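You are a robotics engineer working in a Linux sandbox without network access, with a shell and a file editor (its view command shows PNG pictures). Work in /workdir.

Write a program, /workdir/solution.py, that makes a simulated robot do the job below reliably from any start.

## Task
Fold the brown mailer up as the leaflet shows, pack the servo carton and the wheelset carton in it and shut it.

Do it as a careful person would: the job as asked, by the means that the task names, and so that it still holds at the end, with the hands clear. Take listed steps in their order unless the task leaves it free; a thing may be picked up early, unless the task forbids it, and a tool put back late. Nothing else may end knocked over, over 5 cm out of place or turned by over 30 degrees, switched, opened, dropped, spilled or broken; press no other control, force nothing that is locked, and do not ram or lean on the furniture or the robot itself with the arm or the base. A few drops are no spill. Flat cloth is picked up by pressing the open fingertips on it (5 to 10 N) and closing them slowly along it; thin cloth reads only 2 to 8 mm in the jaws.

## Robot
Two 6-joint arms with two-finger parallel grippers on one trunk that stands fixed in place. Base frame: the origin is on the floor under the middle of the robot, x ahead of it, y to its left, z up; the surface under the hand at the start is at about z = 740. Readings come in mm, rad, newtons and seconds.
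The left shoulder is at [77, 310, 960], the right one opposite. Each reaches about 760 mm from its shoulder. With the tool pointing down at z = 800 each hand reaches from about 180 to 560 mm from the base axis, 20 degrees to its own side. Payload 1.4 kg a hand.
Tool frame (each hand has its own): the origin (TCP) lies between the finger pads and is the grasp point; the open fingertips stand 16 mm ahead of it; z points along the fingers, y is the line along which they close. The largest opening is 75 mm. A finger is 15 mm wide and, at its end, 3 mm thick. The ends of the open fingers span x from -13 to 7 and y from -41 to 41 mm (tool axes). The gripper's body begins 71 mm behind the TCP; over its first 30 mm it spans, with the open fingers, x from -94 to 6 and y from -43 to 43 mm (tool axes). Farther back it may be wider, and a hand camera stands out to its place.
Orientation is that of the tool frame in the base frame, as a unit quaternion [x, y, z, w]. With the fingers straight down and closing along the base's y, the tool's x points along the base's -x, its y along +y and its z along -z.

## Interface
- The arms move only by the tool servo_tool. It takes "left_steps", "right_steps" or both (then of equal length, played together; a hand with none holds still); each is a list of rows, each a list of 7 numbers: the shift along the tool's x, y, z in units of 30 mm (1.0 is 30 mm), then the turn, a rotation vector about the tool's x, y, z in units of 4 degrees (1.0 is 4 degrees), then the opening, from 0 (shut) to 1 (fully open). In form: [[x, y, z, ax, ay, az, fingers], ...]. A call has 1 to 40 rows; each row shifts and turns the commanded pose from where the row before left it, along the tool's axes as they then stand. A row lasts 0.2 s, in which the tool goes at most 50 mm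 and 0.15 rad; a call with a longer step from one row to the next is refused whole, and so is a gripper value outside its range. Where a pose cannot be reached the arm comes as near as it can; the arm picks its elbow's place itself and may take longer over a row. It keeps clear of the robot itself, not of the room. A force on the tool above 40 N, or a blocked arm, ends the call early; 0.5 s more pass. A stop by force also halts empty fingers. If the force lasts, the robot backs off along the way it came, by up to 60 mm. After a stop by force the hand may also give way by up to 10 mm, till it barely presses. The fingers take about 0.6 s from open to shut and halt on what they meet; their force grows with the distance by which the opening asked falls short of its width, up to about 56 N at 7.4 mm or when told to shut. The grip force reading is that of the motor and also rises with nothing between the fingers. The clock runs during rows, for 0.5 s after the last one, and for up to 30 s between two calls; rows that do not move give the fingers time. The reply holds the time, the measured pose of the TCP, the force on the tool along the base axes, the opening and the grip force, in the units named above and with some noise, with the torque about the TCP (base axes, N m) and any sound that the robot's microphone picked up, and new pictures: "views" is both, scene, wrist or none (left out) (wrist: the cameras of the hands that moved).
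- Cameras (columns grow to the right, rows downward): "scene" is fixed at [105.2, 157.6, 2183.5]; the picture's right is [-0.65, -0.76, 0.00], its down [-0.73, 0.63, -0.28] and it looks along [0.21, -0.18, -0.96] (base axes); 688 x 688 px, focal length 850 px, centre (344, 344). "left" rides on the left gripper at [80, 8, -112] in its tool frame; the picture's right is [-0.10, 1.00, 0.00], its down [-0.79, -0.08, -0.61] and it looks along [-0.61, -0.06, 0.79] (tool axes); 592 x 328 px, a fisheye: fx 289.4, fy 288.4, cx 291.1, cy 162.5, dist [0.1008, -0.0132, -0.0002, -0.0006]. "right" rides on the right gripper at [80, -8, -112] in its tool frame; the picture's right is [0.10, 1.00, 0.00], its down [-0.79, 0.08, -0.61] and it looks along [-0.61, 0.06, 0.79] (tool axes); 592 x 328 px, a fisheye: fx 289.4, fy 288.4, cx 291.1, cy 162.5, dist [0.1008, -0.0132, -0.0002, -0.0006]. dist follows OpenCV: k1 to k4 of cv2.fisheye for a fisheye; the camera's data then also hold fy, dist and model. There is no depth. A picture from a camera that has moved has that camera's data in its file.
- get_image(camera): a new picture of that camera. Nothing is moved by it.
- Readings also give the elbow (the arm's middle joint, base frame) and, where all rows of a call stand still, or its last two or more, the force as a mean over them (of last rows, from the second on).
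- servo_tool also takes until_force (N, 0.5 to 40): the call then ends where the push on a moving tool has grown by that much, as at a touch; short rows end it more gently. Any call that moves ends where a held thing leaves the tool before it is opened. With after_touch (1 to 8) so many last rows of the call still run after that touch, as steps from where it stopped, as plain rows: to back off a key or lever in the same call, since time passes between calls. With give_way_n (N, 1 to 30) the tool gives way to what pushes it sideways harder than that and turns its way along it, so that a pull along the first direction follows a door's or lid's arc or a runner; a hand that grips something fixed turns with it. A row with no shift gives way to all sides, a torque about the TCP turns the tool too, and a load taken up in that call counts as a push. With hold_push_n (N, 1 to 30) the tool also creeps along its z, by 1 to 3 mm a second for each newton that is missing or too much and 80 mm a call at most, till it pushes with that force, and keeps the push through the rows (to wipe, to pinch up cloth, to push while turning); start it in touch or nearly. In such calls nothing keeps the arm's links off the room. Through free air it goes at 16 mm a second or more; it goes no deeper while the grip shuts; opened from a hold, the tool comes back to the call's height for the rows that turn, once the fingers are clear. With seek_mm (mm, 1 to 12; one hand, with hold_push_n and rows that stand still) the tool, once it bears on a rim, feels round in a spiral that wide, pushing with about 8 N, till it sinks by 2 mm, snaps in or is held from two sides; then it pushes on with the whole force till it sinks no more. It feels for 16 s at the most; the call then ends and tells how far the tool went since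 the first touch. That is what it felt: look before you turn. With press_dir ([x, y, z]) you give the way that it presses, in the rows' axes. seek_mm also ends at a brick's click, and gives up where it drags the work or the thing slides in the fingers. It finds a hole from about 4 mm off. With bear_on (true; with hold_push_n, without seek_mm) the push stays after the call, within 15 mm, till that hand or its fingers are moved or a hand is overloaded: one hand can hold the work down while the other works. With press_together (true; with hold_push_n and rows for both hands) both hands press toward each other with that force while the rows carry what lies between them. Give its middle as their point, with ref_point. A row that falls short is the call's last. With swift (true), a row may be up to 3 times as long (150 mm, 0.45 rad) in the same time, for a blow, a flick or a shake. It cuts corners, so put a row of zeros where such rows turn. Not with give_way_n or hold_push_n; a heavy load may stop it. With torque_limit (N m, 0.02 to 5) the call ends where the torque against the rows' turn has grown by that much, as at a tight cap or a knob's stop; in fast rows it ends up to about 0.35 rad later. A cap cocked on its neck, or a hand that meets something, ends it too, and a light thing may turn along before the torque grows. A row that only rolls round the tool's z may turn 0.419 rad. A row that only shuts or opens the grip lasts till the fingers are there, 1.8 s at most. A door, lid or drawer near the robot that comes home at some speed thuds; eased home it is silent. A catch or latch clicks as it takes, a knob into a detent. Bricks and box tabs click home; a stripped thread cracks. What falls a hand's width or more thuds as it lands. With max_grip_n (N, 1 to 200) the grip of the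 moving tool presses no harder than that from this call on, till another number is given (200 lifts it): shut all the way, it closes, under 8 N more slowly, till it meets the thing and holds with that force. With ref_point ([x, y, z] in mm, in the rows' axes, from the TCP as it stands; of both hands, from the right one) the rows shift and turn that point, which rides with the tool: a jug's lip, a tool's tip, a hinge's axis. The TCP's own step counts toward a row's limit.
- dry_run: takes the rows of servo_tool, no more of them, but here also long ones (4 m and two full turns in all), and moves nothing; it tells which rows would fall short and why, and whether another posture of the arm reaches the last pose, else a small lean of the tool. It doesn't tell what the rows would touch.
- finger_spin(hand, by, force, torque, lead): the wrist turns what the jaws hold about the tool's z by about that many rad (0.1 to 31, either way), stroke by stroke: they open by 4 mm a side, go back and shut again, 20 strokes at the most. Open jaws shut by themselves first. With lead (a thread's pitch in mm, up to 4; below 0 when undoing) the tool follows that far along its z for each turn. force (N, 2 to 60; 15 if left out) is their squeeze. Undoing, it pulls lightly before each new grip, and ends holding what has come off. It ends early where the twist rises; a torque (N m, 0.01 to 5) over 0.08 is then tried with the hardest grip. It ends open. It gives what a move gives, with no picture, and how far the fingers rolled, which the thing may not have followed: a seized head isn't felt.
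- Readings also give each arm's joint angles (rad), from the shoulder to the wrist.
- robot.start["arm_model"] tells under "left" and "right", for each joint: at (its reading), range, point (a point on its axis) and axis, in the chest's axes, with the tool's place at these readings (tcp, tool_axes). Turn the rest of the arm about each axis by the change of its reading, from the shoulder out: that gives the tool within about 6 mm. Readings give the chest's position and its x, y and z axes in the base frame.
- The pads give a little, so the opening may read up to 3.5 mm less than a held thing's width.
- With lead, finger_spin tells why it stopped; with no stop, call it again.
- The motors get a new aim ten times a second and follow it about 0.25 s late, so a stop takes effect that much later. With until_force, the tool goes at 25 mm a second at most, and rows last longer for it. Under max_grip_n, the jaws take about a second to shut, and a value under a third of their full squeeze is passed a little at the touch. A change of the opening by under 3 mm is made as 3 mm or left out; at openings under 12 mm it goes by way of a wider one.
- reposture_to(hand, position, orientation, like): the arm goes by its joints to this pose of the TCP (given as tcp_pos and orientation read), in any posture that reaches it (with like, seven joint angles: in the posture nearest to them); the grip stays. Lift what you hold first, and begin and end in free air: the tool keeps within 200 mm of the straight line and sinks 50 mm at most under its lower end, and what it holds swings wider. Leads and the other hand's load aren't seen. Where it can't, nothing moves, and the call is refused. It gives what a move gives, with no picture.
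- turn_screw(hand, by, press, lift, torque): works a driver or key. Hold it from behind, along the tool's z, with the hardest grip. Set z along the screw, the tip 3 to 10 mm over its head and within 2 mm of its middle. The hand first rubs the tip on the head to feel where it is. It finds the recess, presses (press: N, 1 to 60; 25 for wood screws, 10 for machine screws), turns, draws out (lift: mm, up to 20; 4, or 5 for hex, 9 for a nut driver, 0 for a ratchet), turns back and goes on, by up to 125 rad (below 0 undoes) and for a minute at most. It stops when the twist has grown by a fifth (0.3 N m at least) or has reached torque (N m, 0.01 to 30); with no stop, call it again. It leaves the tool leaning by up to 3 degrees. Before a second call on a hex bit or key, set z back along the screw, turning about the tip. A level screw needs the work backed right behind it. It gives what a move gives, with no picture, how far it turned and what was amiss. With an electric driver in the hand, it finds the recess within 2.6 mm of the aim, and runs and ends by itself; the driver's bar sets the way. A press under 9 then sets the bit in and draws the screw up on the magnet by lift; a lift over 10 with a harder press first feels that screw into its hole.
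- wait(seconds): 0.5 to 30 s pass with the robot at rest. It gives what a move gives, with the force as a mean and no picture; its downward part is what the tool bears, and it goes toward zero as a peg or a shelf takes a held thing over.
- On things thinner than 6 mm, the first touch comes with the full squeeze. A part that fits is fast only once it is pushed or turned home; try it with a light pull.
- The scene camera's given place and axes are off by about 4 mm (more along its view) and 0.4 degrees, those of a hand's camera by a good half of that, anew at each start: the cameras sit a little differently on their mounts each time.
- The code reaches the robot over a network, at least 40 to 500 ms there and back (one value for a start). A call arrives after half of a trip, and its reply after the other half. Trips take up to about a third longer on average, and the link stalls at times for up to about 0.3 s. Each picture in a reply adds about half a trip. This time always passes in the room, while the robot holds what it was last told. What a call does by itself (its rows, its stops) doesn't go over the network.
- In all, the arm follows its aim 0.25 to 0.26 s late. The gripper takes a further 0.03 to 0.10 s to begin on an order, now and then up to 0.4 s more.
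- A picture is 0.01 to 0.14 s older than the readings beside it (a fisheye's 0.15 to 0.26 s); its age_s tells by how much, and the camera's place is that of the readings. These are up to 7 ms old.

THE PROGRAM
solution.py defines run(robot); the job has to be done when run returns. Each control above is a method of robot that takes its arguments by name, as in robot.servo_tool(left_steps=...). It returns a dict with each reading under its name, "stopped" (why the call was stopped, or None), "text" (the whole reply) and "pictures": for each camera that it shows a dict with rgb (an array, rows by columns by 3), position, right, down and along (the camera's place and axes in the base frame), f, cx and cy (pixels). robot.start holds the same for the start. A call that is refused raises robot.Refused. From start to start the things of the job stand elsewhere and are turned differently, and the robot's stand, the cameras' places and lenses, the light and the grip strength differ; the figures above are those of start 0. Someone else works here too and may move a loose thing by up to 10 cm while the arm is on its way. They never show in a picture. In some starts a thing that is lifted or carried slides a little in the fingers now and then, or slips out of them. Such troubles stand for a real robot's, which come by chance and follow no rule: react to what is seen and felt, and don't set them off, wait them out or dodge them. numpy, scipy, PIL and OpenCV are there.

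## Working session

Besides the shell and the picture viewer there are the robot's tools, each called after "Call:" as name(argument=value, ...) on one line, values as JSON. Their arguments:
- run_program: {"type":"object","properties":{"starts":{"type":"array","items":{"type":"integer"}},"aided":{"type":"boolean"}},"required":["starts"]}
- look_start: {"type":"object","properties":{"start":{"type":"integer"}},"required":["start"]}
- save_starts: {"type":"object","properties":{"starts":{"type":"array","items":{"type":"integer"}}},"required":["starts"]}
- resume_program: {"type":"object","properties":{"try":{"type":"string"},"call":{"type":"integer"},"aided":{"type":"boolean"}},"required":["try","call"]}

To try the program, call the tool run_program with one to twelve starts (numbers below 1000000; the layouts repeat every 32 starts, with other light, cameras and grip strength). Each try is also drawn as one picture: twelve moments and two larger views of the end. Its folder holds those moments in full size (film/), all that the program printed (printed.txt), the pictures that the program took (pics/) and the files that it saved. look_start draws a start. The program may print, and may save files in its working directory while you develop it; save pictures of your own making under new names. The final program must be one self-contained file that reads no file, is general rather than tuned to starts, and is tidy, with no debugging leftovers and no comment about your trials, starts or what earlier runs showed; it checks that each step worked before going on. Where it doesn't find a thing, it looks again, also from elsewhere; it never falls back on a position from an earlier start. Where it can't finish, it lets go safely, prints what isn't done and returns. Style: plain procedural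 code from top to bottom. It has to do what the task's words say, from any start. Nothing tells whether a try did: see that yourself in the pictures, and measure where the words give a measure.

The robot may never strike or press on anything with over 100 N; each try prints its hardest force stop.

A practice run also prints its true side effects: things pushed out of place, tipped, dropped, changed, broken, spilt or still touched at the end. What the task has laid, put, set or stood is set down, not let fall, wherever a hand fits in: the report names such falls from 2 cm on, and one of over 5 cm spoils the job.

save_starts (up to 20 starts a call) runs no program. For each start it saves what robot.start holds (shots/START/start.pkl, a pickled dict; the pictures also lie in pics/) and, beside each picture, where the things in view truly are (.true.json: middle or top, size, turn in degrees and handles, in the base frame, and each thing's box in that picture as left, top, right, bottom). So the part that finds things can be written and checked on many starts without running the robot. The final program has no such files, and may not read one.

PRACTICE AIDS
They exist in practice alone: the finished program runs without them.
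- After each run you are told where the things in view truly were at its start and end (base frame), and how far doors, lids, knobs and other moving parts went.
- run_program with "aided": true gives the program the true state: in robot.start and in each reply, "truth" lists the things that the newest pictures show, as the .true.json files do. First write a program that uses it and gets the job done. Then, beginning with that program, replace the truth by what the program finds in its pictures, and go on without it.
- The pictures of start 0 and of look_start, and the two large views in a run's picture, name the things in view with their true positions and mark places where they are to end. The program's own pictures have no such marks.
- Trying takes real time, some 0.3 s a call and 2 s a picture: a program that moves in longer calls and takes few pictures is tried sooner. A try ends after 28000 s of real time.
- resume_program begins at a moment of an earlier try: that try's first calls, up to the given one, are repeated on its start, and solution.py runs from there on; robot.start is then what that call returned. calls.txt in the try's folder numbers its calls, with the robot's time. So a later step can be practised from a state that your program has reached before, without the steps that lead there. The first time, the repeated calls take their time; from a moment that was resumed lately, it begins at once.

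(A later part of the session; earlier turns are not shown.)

```bash
cd /workdir && cat sight.py
```

```text
from core import *
from scipy.optimize import least_squares

# ---------------------------------------------------------------- finding things

CARTONS = {'servo carton': vec(72, 44, 20), 'wheelset carton': vec(80, 38, 19)}


def snap(*names):
    """New pictures, each with its camera's true pose and its colours less the table's."""
    return [as_view(name, STATE['robot'].get_image(camera=name)['pictures'][name]) for name in names]


def as_view(name, picture):
    camera = scene_camera(picture) if name == 'scene' else true_camera(name, joints(name))
    tones = np.dstack(colours(picture))
    X, Y = np.mgrid[340:700:8, -460:460:8]
    uv = project(picture, camera, np.dstack([X, Y, X * 0 + TABLE]).reshape(-1, 3)).astype(int)
    uv = uv[((uv >= 0) & (uv < tones.shape[1::-1])).all(1)]
    samples = np.vstack([tones[uv[:, 1], uv[:, 0]], tones[0, :1]])
    samples = samples[samples[:, 2] >= np.median(samples[:, 2]) - .7]
    table = np.median(samples[samples[:, 0] <= np.percentile(samples[:, 0], 50)], 0)
    return dict(picture=picture, camera=camera, tones=tones - table.astype('f4'))


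def top_view(view, step):
    """A view's tones on the table's plane; rows run along x from 100, columns along y from -700."""
    X, Y = np.mgrid[100:860:step, -700:700:step]
    uv = project(view['picture'], view['camera'], np.dstack([X, Y, X * 0 + TABLE])).astype('f4')
    return cv2.remap(view['tones'], uv[..., 0], uv[..., 1], cv2.INTER_LINEAR, borderValue=(9, 9, 9)).transpose(2, 0, 1)


def on_table(view, points):
    """Where the camera's rays through these points meet the table."""
    eye = view['camera'][0]
    return eye[:2] + (points - eye)[..., :2] * (eye[2] - TABLE) / np.maximum(eye[2] - points[..., 2:], 10)


def find_table_edge(view):
    """The x of the table's near edge."""
    red, blue, light = top_view(view, 2)[:, :150, 150:550]
    table = (np.abs(red) < .07) & (np.abs(blue) < .1) & (np.abs(light + .3) < .55)
    return 100 + 2 * (np.argmax((table[6:] & table[4:-2] & ~table[1:-5] & ~table[:-6]).sum(1)) + 3.0)


def carton_patches(view, name):
    """Outlines, on the table's plane, of the patches that have a carton's colour."""
    red, blue, light = top_view(view, 1.5)
    mask = (blue - red > .2) & (blue > .08) if name == 'servo carton' else (blue + 1.2 * red < -.16) & (blue < -.2)
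    mask = cv2.morphologyEx(mask.astype('u1'), cv2.MORPH_CLOSE, np.ones((7, 7)))
    mask = cv2.morphologyEx(mask, cv2.MORPH_OPEN, np.ones((3, 3)))
    outlines = [np.float32(c[:, 0, ::-1] * 1.5 + [100, -700]) for c in cv2.findContours(mask, cv2.RETR_EXTERNAL, cv2.CHAIN_APPROX_NONE)[0]]
    return [outline for outline in outlines if 300 < cv2.contourArea(outline) < 12000]


def find_carton(name, views):
    """A carton's pose and its size as it lies, from the view that shows it best, or None."""
    rays = np.transpose(arc(0, 0, 1, 0, 345, 24))
    corners = np.array([(x, y, z) for x in (-.5, .5) for y in (-.5, .5) for z in (0, 1)])
    best = (2.5, None)
    for view in views:
        for outline in carton_patches(view, name):
            box = cv2.boxPoints(cv2.minAreaRect(outline))
            long = max(np.diff(box[:3], axis=0), key=np.linalg.norm)
            for doubt, order in ((0, [0, 1, 2]), (1, [0, 2, 1]), (1.5, [1, 2, 0])):
                size = CARTONS[name][order]

                def misfit(pose):
                    origin, axes = frame(pose)
                    return (on_table(view, origin + corners * size @ axes.T) @ rays).max(0) - (outline @ rays).max(0)

                for spin in (0, 60, 120):
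                    fit = least_squares(misfit, [*box.mean(0), np.degrees(np.arctan2(long[1], long[0])) + spin], max_nfev=12)
                    error = doubt + fit.fun.std() + max(abs(fit.fun.mean() - 1) - 2, 0)
                    if error < best[0]:
                        best = error, (fit.x, size); STATE['mean']=fit.fun.mean()
    STATE['carton_fit'] = best[0]
    return best[1]


def card_map(view, centre):
    """For each square millimetre round a place: 1 where the view shows card, -1 where table, 0 where anything else."""
    X, Y = np.mgrid[-380:380, -380:380] + np.reshape(centre, (2, 1, 1))
    uv = project(view['picture'], view['camera'], np.dstack([X, Y, X * 0 + TABLE])).astype('f4')
    red, blue, light = cv2.remap(view['tones'], uv[..., 0], uv[..., 1], cv2.INTER_LINEAR, borderValue=(9, 9, 9)).transpose(2, 0, 1)
    known = (np.abs(blue + .9 * red) < .085 + .35 * np.clip(red, 0, 1)) & (np.abs(red - .2) < .3) & (light > -1.3)
    known &= X > STATE['edge'] + 3
    return np.float32(np.clip((red - .12) / .08, -1, 1) * known)


def silhouette(view, centre, pose, folds):
    """The mailer's shape on that map."""
    origin, axes = frame(pose)
    mask = np.zeros((760, 760), 'u1')
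    for name, (R, t) in fold_up(folds).items():
        spots = on_table(view, SLABS[name] @ (axes @ R).T + origin + axes @ t) - centre + 380
        cv2.fillConvexPoly(mask, cv2.convexHull(np.int32(spots[:, ::-1] * 16)), 1, shift=4)
    return mask


def search_mailer(view, folds, angles):
    """The mailer's rough pose, wherever it lies."""
    centre = vec(430, -30)
    cards = np.pad(cv2.resize(card_map(view, centre), (152, 152), interpolation=cv2.INTER_AREA), 52)
    best = (-np.inf, None)
    for angle in angles:
        shape = cv2.resize(np.float32(silhouette(view, centre, (*centre, angle), folds)), (152, 152), interpolation=cv2.INTER_AREA)
        pattern = 2 * shape - cv2.dilate(shape, np.ones((7, 7)))
        _, score, _, (column, row) = cv2.minMaxLoc(cv2.matchTemplate(cards, pattern, cv2.TM_CCORR))
        if score > best[0]:
            best = score, vec(*(centre + 5 * vec(row - 52, column - 52)), wrap(angle))
    return best[1]


def fit_mailer(view, pose, folds, loose):
    """The pose and the loose creases' angles that explain a view best, with their cost and the area left unexplained."""
    centre = np.round(pose[:2])
    cards = card_map(view, centre)
    start = np.r_[pose, [folds.get(name, 0) for name in loose]]
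    spread = np.r_[8, 8, 4, list(loose.values())]

    def cost(x):
        mask = silhouette(view, centre, x[:3], {**folds, **dict(zip(loose, x[3:]))})
        return 25 * (((x - start) / spread) ** 2).sum() - cv2.mean(cards, mask)[0] * cv2.countNonZero(mask)

    x, least = start, cost(start)
    for step in np.geomspace(1.6, .04, 9):
        for _ in range(6):
            before = x
            for change in [*np.diag(spread * step), None]:
                change = x - before if change is None else change
                for trial in (x + change, x - change):
                    value = cost(trial)
                    if value < least - 1e-6:
                        x, least = trial, value
                        break
            if x is before:
                break
    folds = {**folds, **dict(zip(loose, x[3:]))}
    mask = silhouette(view, centre, x[:3], folds)
    near = cv2.dilate(mask, np.ones((61, 61)))
    wrong = np.uint8(np.where(mask, cards < -.5, near & (cards > .5)))
    STATE['dbg'] = cards, mask
    return dict(pose=x[:3], folds=folds, cost=least, wrong=cv2.countNonZero(cv2.erode(wrong, np.ones((5, 5)))))
```

```bash
cd /workdir && sed -n 1,420p steps.py
```

```text
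from sight import *

CARD = 3.0


class Stop(Exception):
    """The job cannot go on."""


def note(tag, hand=None, finger=0):
    rb = STATE['robot']
    miss = STATE.pop('miss', 0)
    more = (hand[0], where(hand, finger), 'f', __import__('dev').force(hand)) if hand else ()
    say(rb.n, round(STATE['reply']['t']), tag, *more, *(('MISS', miss) if miss > .5 else ()))


# ---------------------------------------------------------------- the mailer's frame

def at(hand, ahead, out, up):
    """A place in the mailer's frame; out runs to the hand's own side."""
    origin, axes = frame(STATE['pose'])
    return origin + axes @ vec(ahead, SIDE[hand] * out, up)


def way(hand, place, angles, grip=0.0, finger=0, push=(0, 0, 0)):
    """A waypoint for the outer (1) or inner (-1) fingertip, or for their middle (0).

    The tool is leant to its camera's side, tilted outward, and twisted so that the camera swings outward."""
    (tilt, lean, twist), s = angles, SIDE[hand]
    R = rz(STATE['pose'][2] - s * twist) @ rx(-s * tilt) @ ry(-lean) @ DOWN
    return at(hand, *place) - R[:, 1] * s * finger * 37.5 * grip, R, grip, at(hand, *push) - at(hand, 0, 0, 0)


def where(hand, finger=0):
    """A fingertip's place as (ahead, out, up)."""
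    origin, axes = frame(STATE['pose'])
    p, R = true_pose(hand, joints(hand))
    p = p + R[:, 1] * SIDE[hand] * finger * STATE['reply'][hand + '_width'] / 2
    return axes.T @ (p - origin) * vec(1, SIDE[hand], 1)


def on_arc(hand, crease, degrees, radius, angles, across=0, along=0, grip=0.0, finger=0, off=4):
    """A waypoint behind a panel that stands at an angle, pushing across it and along it toward its crease."""
    point, flat, up = np.array(crease, float)
    c, s = np.cos(np.radians(degrees)), np.sin(np.radians(degrees))
    radial, normal = c * flat + s * up, c * up - s * flat
    return way(hand, point + radius * radial - off * normal, angles, grip, finger, across * normal - along * radial)


def polar(hand, crease, finger=0):
    """A fingertip's angle about a crease and its distance from it."""
    point, flat, up = np.array(crease, float)
    d = where(hand, finger) - point
    return np.degrees(np.arctan2(d @ up, d @ flat)), np.hypot(d @ up, d @ flat)


def expect(folds, spread=0):
    """Notes the angles that creases should have now, and how far they may be off."""
    STATE['folds'].update(folds)
    STATE['loose'] = {name: s for name, s in {**STATE['loose'], **dict.fromkeys(folds, spread)}.items() if s}


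def look(*failures):
    """Finds the mailer again; tells whether it is folded as expected rather than in one of these other ways."""
    view, = snap('scene')
    cases = [(STATE['folds'], STATE['loose'])]
    cases += [({**STATE['folds'], **failure}, {**STATE['loose'], **dict.fromkeys(failure, 12)}) for failure in failures]
    fits = [fit_mailer(view, STATE['pose'], *case) for case in cases]
    if min(fit['wrong'] for fit in fits) > 120:
        for k, (folds, loose) in enumerate(cases):
            rough = search_mailer(view, folds, STATE['pose'][2] + np.arange(-48, 49, 4))
            starts = [rough] + [STATE['pose'] + change for change in ((10, 0, 0), (-10, 0, 0), (0, 10, 4), (0, -10, -4))]
            fits[k] = min([fit_mailer(view, start, folds, loose) for start in starts] + [fits[k]], key=lambda fit: fit['cost'] + fit['wrong'])
    best = int(np.argmin([fit['cost'] + fit['wrong'] + 120 * (k > 0) for k, fit in enumerate(fits)]))
    STATE.update(pose=fits[best]['pose'], folds=fits[best]['folds'], loose=cases[best][1], wrong=fits[best]['wrong'])
    say(STATE['robot'].n, 'look', STATE['pose'], 'err', STATE['pose'] - STATE['robot'].pose(), 'wrong', STATE['wrong'], [round(f['cost'] + f['wrong'] - fits[0]['cost'] - fits[0]['wrong']) for f in fits[1:]], ' '.join('%s=%.0f' % (''.join(w[0] for w in n.split()), STATE['folds'][n]) for n in STATE['loose']), '|', STATE['robot'].angles())
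    return best == 0


def park(*hands):
    play({hand: swing(hand, vec(280, 430 * SIDE[hand], 930), DOWN, 1) for hand in hands})
    for hand in hands:
        regain(hand)


def aside(hand):
    move(hand, way(hand, (-70, 200, 130), (30, 15, 20)), speed=250)
    regain(hand)


def release(*hands):
    """Ends the hands' pushes where their fingertips have got to, and lifts them."""
    for hand in hands:
        ARM[hand].update(goal=joints(hand), trim=np.zeros(6))
    play({hand: trace(hand, [goal(hand), (goal(hand)[0] + [0, 0, 40], goal(hand)[1])]) for hand in hands})


# ---------------------------------------------------------------- getting ready

def survey():
    """Finds the flat blank; pictures of it from several postures give the arms' true geometry."""
    for attempt in range(4):
        view, = snap('scene')
        STATE.update(edge=find_table_edge(view), views=[])
        pose = STATE['pose'] = fit_mailer(view, search_mailer(view, {}, range(0, 360, 4)), {}, {})['pose']
        add_view('scene', view['picture'], pose)
        for hand, s in SIDE.items():
            for yaw, head, tilt, distance in ((-40, 0, 0, 260), (-130, -40, 25, 230), (-20, -130, 35, 220), (60, -40, 30, 230), (-70, 30, 35, 240)):
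                R = rz(head * s) @ ry(-tilt) @ rz((yaw - head) * s) @ DOWN
                p = vec(min(pose[0] + 20, 430), pose[1] + 20 * s, TABLE + distance - 130 + 15 * attempt) + R @ vec(-30, 0, 0)
                reply = play({hand: swing(hand, p, R)}, rest=2, views='wrist')
                add_view(hand, reply['pictures'][hand], pose)
            park(hand)
        look()
        cameras = [view['name'] for view in STATE['views']]
        if np.abs(STATE['pose'] - pose).max() < 3 and 'scene' in cameras and all(cameras.count(hand) >= 3 for hand in SIDE):
            STATE['pose'] = calibrate(pose)
            say('cal', STATE['pose'], STATE['edge'], [round(float(v['misfit']), 1) for v in STATE['views']])
            return
    raise Stop('the flat mailer was not found')


def drag(target):
    """Slides the flat blank toward a pose under a fingertip of each hand."""
    start, down = STATE['pose'], vec(0, 0, -5)
    angle = wrap(target[2] - start[2])
    angle = np.clip(1.4 * angle + np.clip(3 * angle, -9, 9), -60, 60)
    axes = {hand: rz(-50 * s) @ ry(-30) @ DOWN for hand, s in SIDE.items()}
    spots = {hand: [vec(*(start + (target - start) * k)[:2], TABLE + 4) + rz(angle * (k - .5)) @ vec(-10, 85 * s, 0)
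                    for k in np.linspace(0, 1, 6)] for hand, s in SIDE.items()}
    if min(tip(hand)[2] for hand in SIDE) > TABLE + 100:
        play({hand: swing(hand, spots[hand][0] + [0, 0, 60], axes[hand], 0) for hand in SIDE}, rest=0)
        if look() and np.abs(STATE['pose'] - start).max() > 8:
            return
    play({hand: trace(hand, [(spots[hand][0] + [0, 0, 18], axes[hand])]) for hand in SIDE}, rest=0)
    play({hand: trace(hand, [(spots[hand][0], axes[hand])], 40) for hand in SIDE}, rest=0)
    play({hand: trace(hand, [(spots[hand][0], axes[hand], 0, down)]) for hand in SIDE}, rest=0)
    shift = {hand: tip(hand) - spots[hand][0] for hand in SIDE}
    rows = int(max(np.linalg.norm(spots[hand][1] - spots[hand][0]) for hand in SIDE) / 14) + 1
    paths = {hand: [] for hand in SIDE}
    for hand in SIDE:
        for a, b in zip(spots[hand], spots[hand][1:]):
            pull = 3 * (b - a) / (np.linalg.norm(b - a) + .5)
            paths[hand] += [(solve_joints(hand, a + (b - a) * k / rows, axes[hand], ARM[hand]['goal'])[0], 0, down + pull)
                            for k in range(1, rows + 1)]
    play(paths)
    for _ in range(2):
        short = {hand: (spots[hand][-1] + shift[hand] - tip(hand)) * [1, 1, 0] for hand in SIDE}
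        if max(np.linalg.norm(v) for v in short.values()) < 4:
            break
        play({hand: trace(hand, [(goal(hand)[0] + np.clip(short[hand], -20, 20), axes[hand], 0, ARM[hand]['push'])], 60)
              for hand in SIDE})
    release(*SIDE)
    STATE['pose'] = vec(*target[:2], start[2] + angle * .6)
    look()


def lay_out(hand):
    """Brings the blank before the robot, with its front wall toward this hand."""
    target = vec(388, 40 * SIDE[hand], -74 * SIDE[hand])
    for _ in range(8):
        drag(target)
        if abs(wrap(STATE['pose'][2] - target[2])) < 6 and np.linalg.norm((STATE['pose'] - target)[:2]) < 18:
            play({hand: trace(hand, [(goal(hand)[0] + [0, 60 * s, 50], goal(hand)[1])]) for hand, s in SIDE.items()})
            return
    raise Stop('the flat mailer could not be slid into reach')


# ---------------------------------------------------------------- front and back wall

def hold(hand, ahead, out, angles, grip, newtons):
    """Pins the card to the table with the fingertips; spread, they also keep it from turning."""
    move(hand, way(hand, (ahead, out, 22), angles, grip), rest=0)
    move(hand, way(hand, (ahead, out, 4), angles, grip), speed=40, rest=0)
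    move(hand, way(hand, (ahead, out, 4), angles, grip, push=(0, 0, -newtons)), speed=80)
    note('hold', hand)


def slip_under(hand, start, end, angles):
    """Slides the shut fingertips under a raised edge, clear of the table, on which they would jam."""
    move(hand, way(hand, np.add(start, (0, 0, 22)), angles), way(hand, np.add(start, (0, 0, 4)), angles), rest=0)
    move(hand, way(hand, np.add(start, np.subtract(end, start) * .15), angles), speed=40)
    settle(hand, within=2, tries=2)
    note('before', hand)
    move(hand, way(hand, end, angles), speed=60)
    note('under', hand)


def peel(hand, crease, radius, twist, preload, stages):
    """Lifts a flat edge by the friction of one pad, far enough to leave it raised; tells whether the pad held."""
    point, flat, up = np.array(crease, float)
    grip, edge = .4, point + radius * flat
    move(hand, way(hand, edge + 8 * flat + 16 * up, (12, 0, twist), grip, 1), rest=0)
    move(hand, way(hand, edge + 8 * flat - 3 * up, (12, 0, twist), grip, 1, -5 * up), speed=30)
    low = where(hand, 1)[2] * up
    move(hand, way(hand, edge - flat + low - up, (12, 0, twist), grip, 1, -2 * flat - 5 * up),
         way(hand, edge - flat + low - 2 * up, (12, 0, twist), grip, 1, -preload * flat - 5 * up), speed=40)
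    note('edge', hand, 1)
    crease, held = (point + low, flat, up), []
    for stage in stages:
        move(hand, *[on_arc(hand, crease, a, radius - 2, (max(min(12 + a, 22) - a, -14), 0, twist), min(a / 8, 1.2), preload, grip, 1, 0)
                     for a in stage], speed=100, rest=0)
        held.append(polar(hand, crease, 1)[1] > radius - 25)
        note('peel %d polar %.0f %.0f' % (stage[-1], *polar(hand, crease, 1)), hand, 1)
        if not held[-1]:
            break
    a = stage[-1]
    move(hand, *[on_arc(hand, crease, a - d, radius + r, (max(22 - a + d, -14), 0, twist), 0, 0, grip, 1, 0)
                 for d, r in ((3, 0), (10, 8), (16, 28))])
    return held[0]


def raise_front_half(hand):
    """Peels the front edge up while the other hand pins the back wall, which leaves both creases a little bent."""
    other, pin = OTHER[hand], (25, 8, 90)
    for _ in range(4):
        play({other: swing(other, *way(other, (80, -26, 70), pin)[:3]),
              hand: swing(hand, *way(hand, (-128, 26, 70), (12, 0, -90), .4, 1)[:3])}, rest=0)
        hold(other, 80, -26, pin, 0, 14)
        look()
        if peel(hand, ((54, 26, 0), (-1, 0, 0), (0, 0, 1)), 173, -90, 8, ((2, 5, 10, 16, 22, 28), (33, 38, 43))):
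            expect({'back wall': 8}, 4)
            return
        release(other)
        look()
    raise Stop('the front wall could not be lifted off the table')


def fold_front_wall(hand):
    """Gets a fingertip under the front wall and bends it far enough over to stay upright."""
    other, pin, low = OTHER[hand], (35, 10, 90), (53, 3, -98)
    crease = (-54, 26, 1.5), (-1, 0, 0), (0, 0, 1)
    for _ in range(3):
        if STATE['folds'].get('front wall', 0) < 25:
            raise_front_half(hand)
        slip_under(hand, (-145, 26, 8), (-108, 26, 8), low)
        release(other)
        move(other, way(other, (10, -26, 50), pin))
        hold(other, 0, -26, pin, 0, 14)
        move(hand, *[on_arc(hand, crease, a, max(45, 58 - a / 5), (min(53, 75 - a / 3.2), 3, -98), 4 + 2 * (a > 140), 1)
                     for a in (25, 40, 55, 70, 85, 100, 115, 130, 146)], speed=70)
        note('push polar %.0f %.0f' % polar(hand, crease), hand)
        STATE['robot'].wait(seconds=8)
        move(hand, *[on_arc(hand, crease, a, 48, (35, 0, -90)) for a in (120, 100, 70)], way(hand, (-150, 26, 90), (35, 0, -90)))
        expect({'front wall': 81}, 4)
        if look({'front wall': 10}, {'front wall': 45}):
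            return
        release(other)
    raise Stop('the front wall does not stay up')


def fold_back_wall(hand):
    """Pins the far side flap with the other hand and bends the back wall over by its lid."""
    other, pin, low = OTHER[hand], (0, 39, 9), (52, 10, 74)
    crease = (54, -32, 1.5), (1, 0, 0), (0, 0, 1)
    for attempt in range(3):
        move(other, way(other, (-110, 120, 100), (15, 20, -45), .75), way(other, (-22, 197, 70), pin, .65), rest=0)
        hold(other, -22, 197, pin, .65, 14)
        if not attempt:
            release(hand)
            move(hand, way(hand, (150, -32, 90), (35, 10, 85)), speed=200, rest=0)
        move(hand, way(hand, (305, -32, 70), low), speed=200, rest=0)
        look()
        slip_under(hand, (308, -32, 11), (250, -32, 11), low)
        move(hand, *[on_arc(hand, crease, a, np.interp(a, (60, 130), (192, 150)),
                            low + np.clip((a - 70) / 70, 0, 1) * vec(-14, 0, 14), 1.3 + (a > 140))
                     for a in (10, 25, 40, 55, 70, 85, 100, 115, 130, 140, 148)])
        note('push polar %.0f %.0f' % polar(hand, crease), hand)
        STATE['robot'].wait(seconds=8)
        move(hand, *[on_arc(hand, crease, a, 152, (45, 10, 80)) for a in (130, 110, 90, 70)])
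        release(other)
        move(other, way(other, (-90, 150, 110), (10, 15, -45), .5), speed=200, rest=0)
        park(hand)
        expect({'back wall': 78}, 8)
        expect({'lid': 4})
        if look({'back wall': 8}, {'back wall': 40}):
            return
    raise Stop('the back wall does not stay up')


# ---------------------------------------------------------------- holding the box

def on_front_wall(hand, out, twist, lean, up=46, grip=0.0, push=0, wall=None):
    """A waypoint that takes the front wall by its faces."""
    slant = 90 - (wall or STATE['folds']['front wall'])
    return way(hand, (-53.5 - up * np.tan(np.radians(slant)), out, up), (-slant * np.sign(twist), lean, twist), grip, 0, (0, 0, -push))


def pinch(hand, *hold):
    """Takes the standing front wall."""
    STATE['hold'] = hold
    for _ in range(4):
        move(hand, on_front_wall(hand, *hold, 95, .6), speed=200, rest=0)
        move(hand, on_front_wall(hand, *hold, 46, .6), rest=0)
        settle(hand)
        width = move(hand, on_front_wall(hand, *hold), rest=5, max_grip_n=30)[hand + '_width']
        note('pinched %.1f' % width, hand)
        if 1 < width < 5:
            return
        unpinch(hand)
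        aside(hand)
        look()
    raise Stop('the front wall could not be gripped')


def unpinch(hand):
    ARM[hand].update(goal=joints(hand), trim=np.zeros(6))
    move(hand, (*goal(hand), 0), (*goal(hand), .5), rest=2)
    move(hand, on_front_wall(hand, *STATE['hold'], 100, .5), rest=0)


def carry(hand, target):
    """Slides the mailer to a pose by its front wall."""
    start, path = STATE['pose'], []
    for k in np.linspace(0, 1, 5)[1:]:
        STATE['pose'] = start + k * (target - start)
        path.append(on_front_wall(hand, *STATE['hold']))
    move(hand, *path, speed=90)
    settle(hand)


def bear_down(hand):
    """Sets the gripped front wall upright and pins the mailer by it."""
    move(hand, on_front_wall(hand, *STATE['hold'], push=8, wall=90))
    expect({'front wall': 90})
    look()


def take_hold(hand, slide=True):
    """Grips the front wall near the hand's own end, slides the mailer back into place and pins it."""
    move(hand, way(hand, (-60, 170, 120), (20, 20, 30), .6), speed=200, rest=0)
    pinch(hand, 50, 90, 34)
    if slide and np.abs(STATE['pose'] - WORK).max() > 7:
        carry(hand, WORK)
    bear_down(hand)


def let_go(hand):
    move(hand, on_front_wall(hand, *STATE['hold']))
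    unpinch(hand)
    aside(hand)
    if not STATE['latched']:
        expect({'front wall': 82})
    look()


def turn_square(hand):
    """Turns the mailer till its front wall faces the robot, and leaves the other hand holding it."""
    other, s = OTHER[hand], SIDE[hand]
    expect({'front wall': 82})
    pinch(hand, 0, -90, 0)
    carry(hand, vec(410, 50 * s, -22 * s))
    unpinch(hand)
    park(hand)
    look()
    for _ in range(3):
        play({other: swing(other, *on_front_wall(other, 24, 90, 34, 120, .6)[:3])}, rest=0)
        pinch(other, 24, 90, 34)
        carry(other, WORK)
        bear_down(other)
        if np.abs((STATE['pose'] - WORK) / [15, 15, 5]).max() < 1:
            return
        let_go(other)
    raise Stop('the mailer could not be turned square')


WORK = vec(417, 0, 0)


# ---------------------------------------------------------------- ears and side walls

def swing_flap(hand, crease, radius, first, last, top, off, exit, seconds):
    """Comes in behind a standing flap from the side and pushes it round its upright crease."""
    angles = {a: np.add(first, a / 145 * np.subtract(last, first)) for a in range(0, top + 1, 20)}
    move(hand, on_arc(hand, crease, 0, radius + 60, first, off=off), speed=160, rest=0)
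    move(hand, on_arc(hand, crease, 0, radius + 2, first, off=off), rest=0)
    move(hand, *[on_arc(hand, crease, a, radius, angles[a], 2, off=6) for a in range(20, top + 1, 20)], speed=60, rest=5 * seconds)
    note('flap polar %.0f %.0f' % polar(hand, crease), hand)
    move(hand, *[on_arc(hand, crease, a, radius, angles[a], off=6) for a in range(top - 20, 50, -40)], way(hand, exit, angles[60]))


def behind_wing(hand, degrees, out=117):
    """A waypoint with the shut fingertips behind the lid's wing, for an angle of the back wall."""
    return on_arc(hand, ((54, out, 1.5), (1, 0, 0), (0, 0, 1)), degrees, 123, (58, 12, -3))


def push_back_wall(hand):
    """Pushes the lid from behind, at its wing, till the back wall stands upright."""
    move(hand, behind_wing(hand, 48, 170), behind_wing(hand, 48), speed=160, rest=0)
    move(hand, *[behind_wing(hand, degrees) for degrees in (65, 80, 99)], speed=80)
    note('nudged', hand)


def leave_back_wall(hand):
    move(hand, behind_wing(hand, 78), speed=30, rest=0)
    move(hand, behind_wing(hand, 74, 170))
    expect({'back wall': 81}, 6)


def fold_ears(hand):
    """Swings both ears of the hand's side in."""
    front, back = hand + ' front ear', hand + ' back ear'
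    swing_flap(hand, ((-54, 85, 22), (0, 1, 0), (1, 0, 0)), 38, (48, 11, -16), (48, 11, -16), 140, 18, (-32, 170, 40), 2)
    expect({front: 80})
    for _ in range(3):
        if STATE['folds']['back wall'] < 72:
            push_back_wall(hand)
            leave_back_wall(hand)
        slope = np.tan(np.radians(90 - STATE['folds']['back wall']))
        swing_flap(hand, ((54 + 22 * slope, 85, 22), (0, 1, 0), (-1, 0, 0)), 33, (50, -8, 0), (60, -2, -38), 140, 14 + 35 * slope, (35, 170, 40), 2)
        push_back_wall(hand)
        leave_back_wall(hand)
        aside(hand)
        expect({back: 78})
        if look({back: 0}):
            return
    raise Stop(f'the {back} does not stay in')


def straddle(hand, outer, inner, lean, push):
```

```bash
cd /workdir && sed -n 420,900p steps.py; cat dev.py; cat solution.py
```

```text
def straddle(hand, outer, inner, lean, push):
    """A waypoint with the outer and the inner fingertip at two places (out, up) in the middle of the side wall."""
    d = vec(*outer) - inner
    return way(hand, (0, *outer), (np.degrees(np.arctan2(-d[1], d[0])), lean, 0), np.linalg.norm(d) / 75, 1, (0, -push, 0))


def on_side_wall(hand, lean, grip=0.0, push=0):
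    """A waypoint astride the side wall, low down."""
    return way(hand, (27, 85, 12), (0, lean, 0), grip, 0, (0, 0, -push))


def squeeze(hand, newtons):
    width = move(hand, on_side_wall(hand, 41), speed=40, rest=7, max_grip_n=newtons)[hand + '_width']
    note('squeezed %d: %.1f gf %.1f' % (newtons, width, STATE['reply'][hand + '_grip_force']), hand)
    return width


def roll_side(hand, flat):
    """Stands the outer wall up and rolls the inner wall over the ears; tells whether the fingers then hold both."""
    crease, low = ((0, 88, 1.5), (0, 1, 0), (0, 0, 1)), (53, 10, 0)
    if flat:
        move(hand, way(hand, (0, 235, 50), (12, 0, 0), .4, 1), speed=200, rest=0)
        peel(hand, ((0, 88, 0), (0, 1, 0), (0, 0, 1)), 136, 0, 5.5, ((2, 5, 10, 16, 22, 28),))
        slip_under(hand, (0, 248, 7), (0, 202, 8), low)
    else:
        move(hand, way(hand, (0, 210, 40), low), rest=0)
    move(hand, *[on_arc(hand, crease, a, 105 if flat else 55, low, 1.5) for a in (15, 30, 45, 60, 75, 88)], speed=90)
    note('up polar %.0f %.0f' % polar(hand, crease), hand)
    stages = [((103, 60), (70, 114), 15, 2), ((92, 52), (50, 102), 24, 3), ((91, 56), (37, 72), 33, 3), ((91, 38), (45, 38), 33, 3),
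              ((91, 20), (62, 20), 33, 2)]
    move(hand, *[straddle(hand, *stage) for stage in stages[0 if flat else 1:]], speed=50, max_grip_n=200)
    note('rolled', hand, 1)
    return 7 < squeeze(hand, 8) < 32


def press_home(hand, most):
    """Squeezes the tabs up to their slots, then bears on the wall's top with the palm; tells whether they have clicked."""
    squeeze(hand, 35)
    move(hand, on_side_wall(hand, 41, .2), on_side_wall(hand, 45, .2), speed=40, rest=2)
    note('slid', hand)
    move(hand, on_side_wall(hand, 45), rest=6, max_grip_n=8)
    ARM[hand]['bearing'] = vec(3, 0, -75)
    for newtons in range(8, most + 1, 6):
        move(hand, on_side_wall(hand, 49, 0, newtons), speed=40, rest=3)
        note('palm %d w %.1f lean %.1f F %.0f' % (newtons, STATE['reply'][hand + '_width'], np.degrees(np.arccos(-true_pose(hand, joints(hand))[1][2, 2])), STATE['reply'][hand + '_contact_force'][2]), hand)
        if 'click' in str(STATE['heard']) and newtons >= 20:
            break
    move(hand, on_side_wall(hand, 46, 0, 4), rest=0)
    ARM[hand]['bearing'] = TIP
    return 'click' in str(STATE['heard'])


def lock_side(hand):
    """Presses the tabs home. The ears let the wall's top down only while front and back wall stand upright."""
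    other = OTHER[hand]
    if STATE['latched'] and press_home(hand, 26):
        return True
    for _ in range(2):
        let_go(other)
        push_back_wall(other)
        press_home(hand, 14)
        leave_back_wall(other)
        aside(other)
        look()
        take_hold(other, slide=False)
        if press_home(hand, 26):
            return True
    return False


def fold_side(hand):
    """Folds the side wall of the hand's side and locks its tabs in the base."""
    walls, flat = [hand + ' outer wall', hand + ' wall top', hand + ' inner wall'], True
    for _ in range(3):
        STATE['heard'] = []
        rolled = roll_side(hand, flat)
        expect(dict.fromkeys(walls + [hand + ' front ear', hand + ' back ear'], 90))
        locked = rolled and lock_side(hand)
        move(hand, on_side_wall(hand, 42, .4), rest=2)
        move(hand, way(hand, (0, 85, 95), (0, 33, 0), .4), rest=0)
        aside(hand)
        expect({'back wall': 86}, 4)
        if look(dict(zip(walls, (0, 10, 5))), dict(zip(walls, (52, 40, 65)))) and locked:
            STATE['latched'] = True
            return
        flat = STATE['folds'][walls[0]] < 25
        if flat:
            fold_ears(hand)
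    raise Stop(f'the {hand} side wall does not lock')


# ---------------------------------------------------------------- cartons

def locate(name):
    """Looks for a carton from above and, failing that, from both hands in several places."""
    for spot in (None, (280, 430), (300, 250), (420, 300), (200, 330)):
        if spot:
            play({hand: swing(hand, vec(spot[0], spot[1] * s, 1020), DOWN, 1) for hand, s in SIDE.items()}, rest=2)
        found = find_carton(name, snap('scene')) or find_carton(name, snap(*SIDE))
        if found:
            return found
    raise Stop(f'the {name} is nowhere to be seen')


def over_carton(hand, pose, lean, height):
    """A waypoint across a carton's width, of the two the one that suits the arm better."""
    def strain(R):
        q, miss = solve_joints(hand, p, R)
        return miss + abs(q[5]) + abs(q[3])

    p = vec(pose[0], pose[1], TABLE + height)
    return p, min((rz(pose[2] + half) @ ry(-lean) @ DOWN for half in (0, 180)), key=strain)


def take(name, lean, found=None):
    """Grips a carton where a close look shows it; gives the hand and the carton's size as it lies."""
    for _ in range(6):
        pose, size = found or locate(name)
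        hand = 'left' if pose[1] > 0 else 'right'
        p, R = over_carton(hand, pose, lean, size[2] - 12)
        play({hand: swing(hand, p + [0, 0, 50] - 25 * R[:, 2] + 25 * R[:, 0] * [1, 1, 0], R, 1)}, rest=2)
        found = find_carton(name, snap(hand))
        note('hover %s %s' % (pose, found and found[0]))
        if not found:
            park(hand)
        elif np.linalg.norm((found[0] - pose)[:2]) < 25 and abs(wrap(found[0][2] - pose[2], 180)) < 20:
            p, R = vec(*found[0][:2], p[2]), rz(wrap(found[0][2] - pose[2], 180)) @ R
            move(hand, (p + [0, 0, 30], R), (p, R), speed=100, rest=0)
            settle(hand, within=2, tries=1)
            width = move(hand, (p, R, 0), rest=6, max_grip_n=10)[hand + '_width']
            note('took %.1f %.1f' % (width, STATE['reply'][hand + '_grip_force']))
            if abs(width - size[1] + 1) < 5:
                return hand, size
            move(hand, (p, R, 1), (p + [0, 0, 90], R), rest=0)
            park(hand)
            found = None
    raise Stop(f'the {name} could not be gripped')


def put_down(hand, size, p, R):
    """Lowers the carton to its place and lets go; tells whether it was still in the hand."""
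    move(hand, (p + [0, 0, 12], R), speed=100, rest=0)
    width = move(hand, (p - [0, 0, 2], R), speed=30)[hand + '_width']
    note('put %.1f' % width, hand)
    move(hand, (p - [0, 0, 2], R, (size[1] + 9) / 75), rest=2)
    move(hand, (p + [0, 0, 95], R), speed=100, rest=0)
    return width > size[1] - 6


def set_aside(name):
    """Takes a carton out of the way of the blank's flaps; gives how it then lies."""
    for _ in range(4):
        hand, size = take(name, 20)
        (p, R), spot = goal(hand), vec(400, 400 * SIDE[hand], 0)
        there, axes = over_carton(hand, spot, 20, size[2] - 12)
        move(hand, (p + [0, 0, 25], R), speed=60, rest=0)
        move(hand, (there + [0, 0, 25], axes), rest=0)
        done = put_down(hand, size, there, axes)
        park(hand)
        if done:
            return spot, size
    raise Stop(f'the {name} keeps slipping out of the fingers')


def is_packed(name):
    origin, axes = frame(STATE['pose'])
    middles = [(patch.mean(0) - origin[:2]) @ axes[:2, :2] for patch in carton_patches(snap('scene')[0], name)]
    say('packed', middles)
    return any(abs(ahead) < 45 and abs(out) < 70 for ahead, out in middles)


def pack(name, found):
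    """Lays a carton into its half of the box."""
    for _ in range(4):
        hand, size = take(name, 32, found)
        p, R = goal(hand)
        move(hand, (p + [0, 0, 25], R), speed=60)
        look()
        there, axes = way(hand, (3, 27, CARD + size[2] - 12), (0, 32, 0))[:2]
        move(hand, (at(hand, 0, 230, 35), axes), (at(hand, 0, 150, 95), axes), (there + [0, 0, 85], axes), rest=0)
        settle(hand, within=2, tries=1)
        put_down(hand, size, there, axes)
        aside(hand)
        park(hand)
        look()
        if is_packed(name):
            return
        found = None
    raise Stop(f'the {name} is not in the box')


# ---------------------------------------------------------------- lid

def fold_wing(hand):
    """Bends the lid's wing far enough over to stay square."""
    wing = hand + ' lid wing'
    for _ in range(3):
        ahead = 54 + 102 * np.tan(np.radians(90 - STATE['folds']['back wall'])) - 2
        swing_flap(hand, ((ahead, 77, 102), (0, 1, 0), (-1, 0, 0)), 35, (55, -3, 0), (60, -2, -38), 160, 24, (20, 180, 110), 5)
        aside(hand)
        expect({wing: 85})
        expect({'lid': 3}, 6)
        if look({wing: 0}):
            return
    raise Stop(f'the {wing} does not stay in')


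def on_lid(lid, radius, tuck=None, off=3):
    """A place (ahead, up) on the lid's outer face, or on the tuck flap's."""
    def along(degrees):
        return vec(-np.sin(np.radians(degrees)), np.cos(np.radians(degrees)))

    if tuck is None:
        return vec(54, 66.5) + radius * along(lid) + off * along(lid - 90)
    return vec(54, 66.5) + 104.5 * along(lid) + radius * along(lid + tuck) + off * along(lid + tuck - 90)


def fork(hand, rear, front, down=0):
    """A waypoint with the fingertips at two places (ahead, up), one behind the other."""
    d = rear - front
    return way(hand, (rear[0], 0, rear[1]), (np.degrees(np.arctan2(-d[1], d[0])), 15, 90), np.linalg.norm(d) / 75, 1, (0, 0, -down))


def behind_lid(hand, lid, radius, off=4, newtons=0):
    """A waypoint with the shut fingertips on the lid's outer face."""
    ahead, up = on_lid(lid, radius, off=off)
    push = -newtons * vec(np.cos(np.radians(lid)), 0, np.sin(np.radians(lid)))
    return way(hand, (ahead, 0, up), (5 - lid / 18, 38 - lid / 4, 90), 0, 0, push)


def shut_lid(hand):
    play({hand: swing(hand, *way(hand, (85, 170, 160), (5, 38, 90))[:3])}, rest=0)
    move(hand, behind_lid(hand, 0, 95, 32), rest=0)
    for part in ((0, 15), (28,), (40,), (55, 70), (86,)):
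        move(hand, *[behind_lid(hand, a, 95 - a / 3.5, 4, a / 35) for a in part], speed=60)
        note('lid %d %s' % (part[-1], STATE['robot'].pose()), hand)
    for lid, tuck in ((86, 0), (82, 35), (76, 65), (66, 85), (54, 100), (50, 118), (62, 114)):
        move(hand, fork(hand, on_lid(lid, 68), on_lid(lid, 37, tuck), 4), speed=50, max_grip_n=200)
        note('fork %d %d w %.0f %s' % (lid, tuck, STATE['reply'][hand + '_width'], STATE['robot'].pose()), hand, 1)
    for lid in (74, 86):
        move(hand, fork(hand, on_lid(lid, 68), vec(-58, 76), 4), speed=50)
        note('down %d' % lid, hand, 1)
    move(hand, behind_lid(hand, 90, 95, 15), behind_lid(hand, 90, 95, 3, 8), speed=50, rest=10)
    note('pressed', hand)
    move(hand, behind_lid(hand, 90, 95, 3), behind_lid(hand, 90, 95, 80), speed=50)
    note('shut', hand)


# ---------------------------------------------------------------- the job

def job():
    STATE['latched'] = False
    park(*SIDE)
    survey()
    lying = {name: set_aside(name) for name in CARTONS}
    look()
    first = 'left' if STATE['pose'][2] < 0 else 'right'
    second = OTHER[first]
    lay_out(first)
    fold_front_wall(first)
    fold_back_wall(second)
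    turn_square(first)
    play({first: swing(first, *way(first, (-70, 200, 110), (48, 11, -16))[:3])}, rest=0)
    fold_ears(first)
    let_go(second)
    take_hold(first)
    fold_ears(second)
    STATE['robot'].watch = True
    fold_side(second)
    let_go(first)
    take_hold(second)
    fold_side(first)
    let_go(second)
    park(*SIDE)
    for name in CARTONS:
        pack(name, lying[name])
    STATE['robot'].watch = 'both'
    for hand in SIDE:
        play({hand: swing(hand, *way(hand, (-70, 200, 130), (30, 15, 20))[:3]) for hand in SIDE}, rest=0)
        take_hold(OTHER[hand])
        fold_wing(hand)
        let_go(OTHER[hand])
    park(*SIDE)
    look()
    shut_lid('right')
    park('right')
import pickle, os, json, time, copy, cv2, numpy as np
np.set_printoptions(precision=1,suppress=True,linewidth=220)
_f=None
def say(*a):
    global _f
    if _f is None: _f=open('notes.txt','w')
    print(*[round(float(x),1) if isinstance(x,(float,np.floating)) else x for x in a],file=_f,flush=True)
def pack(r):
    r=dict(r)
    if r.get('pictures'): r['pictures']={k:{**p,'rgb':cv2.imencode('.png',p['rgb'])[1]} for k,p in r['pictures'].items()}
    return r
def unpack(r):
    r=dict(r)
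    if r.get('pictures'): r['pictures']={k:{**p,'rgb':cv2.imdecode(p['rgb'],1)} for k,p in r['pictures'].items()}
    return r
def load(run):
    L=[]
    with open(f'/workdir/runs/{run}/log.pkl','rb') as f:
        while True:
            try: L.append(pickle.load(f))
            except EOFError: return L
class Rec:
    """Logs every reply; on a resumed try, serves the first replies from the earlier try's log."""
    def __init__(s,robot,run=None,call=0):
        s.r=robot; s.Refused=getattr(robot,'Refused',Exception); s.n=0; s.truth={}; s.watch=False; s.seen={}
        s.cache=load(run)[:call+1] if run and (robot is None or robot.start['t']>0) else []
        s.f=open('log.pkl','wb')
        s.start=unpack(s.cache[0][2]) if s.cache else robot.start
        s.note('start',{},s.start)
    def note(s,name,kw,r):
        pickle.dump((name,kw,pack(r)),s.f); s.f.flush()
        s.last=r
        if r.get('pictures'): s.fresh=set()
        for x in r.get('truth') or []:
            s.truth[x['name'].replace('brown mailer ','')]=x
            if r.get('pictures'): s.fresh.add(x['name'].replace('brown mailer ',''))
    def __getattr__(s,name):
        def call(**kw):
            s.n+=1
            if s.watch and name=='servo_tool' and any(not any(v[-1][:6]) for k,v in kw.items() if 'steps' in k): kw['views']=s.watch if isinstance(s.watch,str) else 'scene'
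            if s.n<len(s.cache):
                if s.cache[s.n][0]!=name: say('!! cache mismatch',s.n,name)
                elif any(np.shape(kw[k])!=np.shape(s.cache[s.n][1].get(k)) or np.abs(np.array(kw[k])-s.cache[s.n][1][k]).max()>.02 for k in kw if 'steps' in k): say('!! cache differs',s.n)
                r=unpack(s.cache[s.n][2])
            else: r=getattr(s.r,name)(**kw)
            s.note(name,kw,r)
            if s.watch and r.get('pictures'):
                f=s.folds(); ch={n:f[n] for n in f if abs(f[n]-s.seen.get(n,f[n]))>1.0}
                s.seen={**f,**s.seen,**ch}
                if ch: say(s.n,'~',' '.join(f"{''.join(w[0] for w in n.split()).upper()}={v:.0f}" for n,v in ch.items()))
            if r.get('stopped'): say('!! stopped',s.n,r['stopped'][:110])
            known=[l for l in r.get('text','').split('\n') if l and not l.startswith(('t:','left_','right_','chest','left joints','right joints','truth','stops so far','taken')) and 'stopped in row' not in l]
            if known and known!=['taken']: say('   >>',s.n,known)
            return r
        return call
    def angles(s):
        ab=lambda n:''.join(w[0] for w in n.split()).upper() if ' ' in n else n
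        return ' '.join(f"{ab(n)}={x['now']:.1f}" for n,x in sorted(s.truth.items()) if 'now' in x and n in s.fresh and abs(x['now'])>1.5)
    def pose(s):
        m=s.truth['brown mailer']; return np.array([*m['centre'][:2],(m['yaw']+270)%360-180])
    def folds(s):
        return {n:x['now'] for n,x in s.truth.items() if 'now' in x}
def force(hand):
    """Tip force (mailer frame) from the joints' deflection, less friction; the wrist counts most."""
    import core
    arm=core.ARM[hand]; q=np.array(core.STATE['reply'][hand+'_joint angles'])[core.JOINTS]
    p,R,axes,points=core.nominal_pose(hand,q,True); J=np.cross(axes,p+R@core.TIP-points)/1000
    tau=(arm['aim']-q-arm['sense']*core.FRICTION)*core.STIFFNESS; w=1/(core.FRICTION*core.STIFFNESS)
    F=np.linalg.lstsq(J*w[:,None],tau*w,rcond=None)[0]
    return core.frame(core.STATE['pose'])[1].T@F*np.array([1,core.SIDE[hand],1])
import sys; sys.path.insert(0,'/workdir')
from steps import *
from dev import Rec
def run(robot):
    robot=Rec(robot) if hasattr(robot,'dry_run') else robot
    set_up(robot)
    try: job()
    except Stop as e: say('STOP',e)
```

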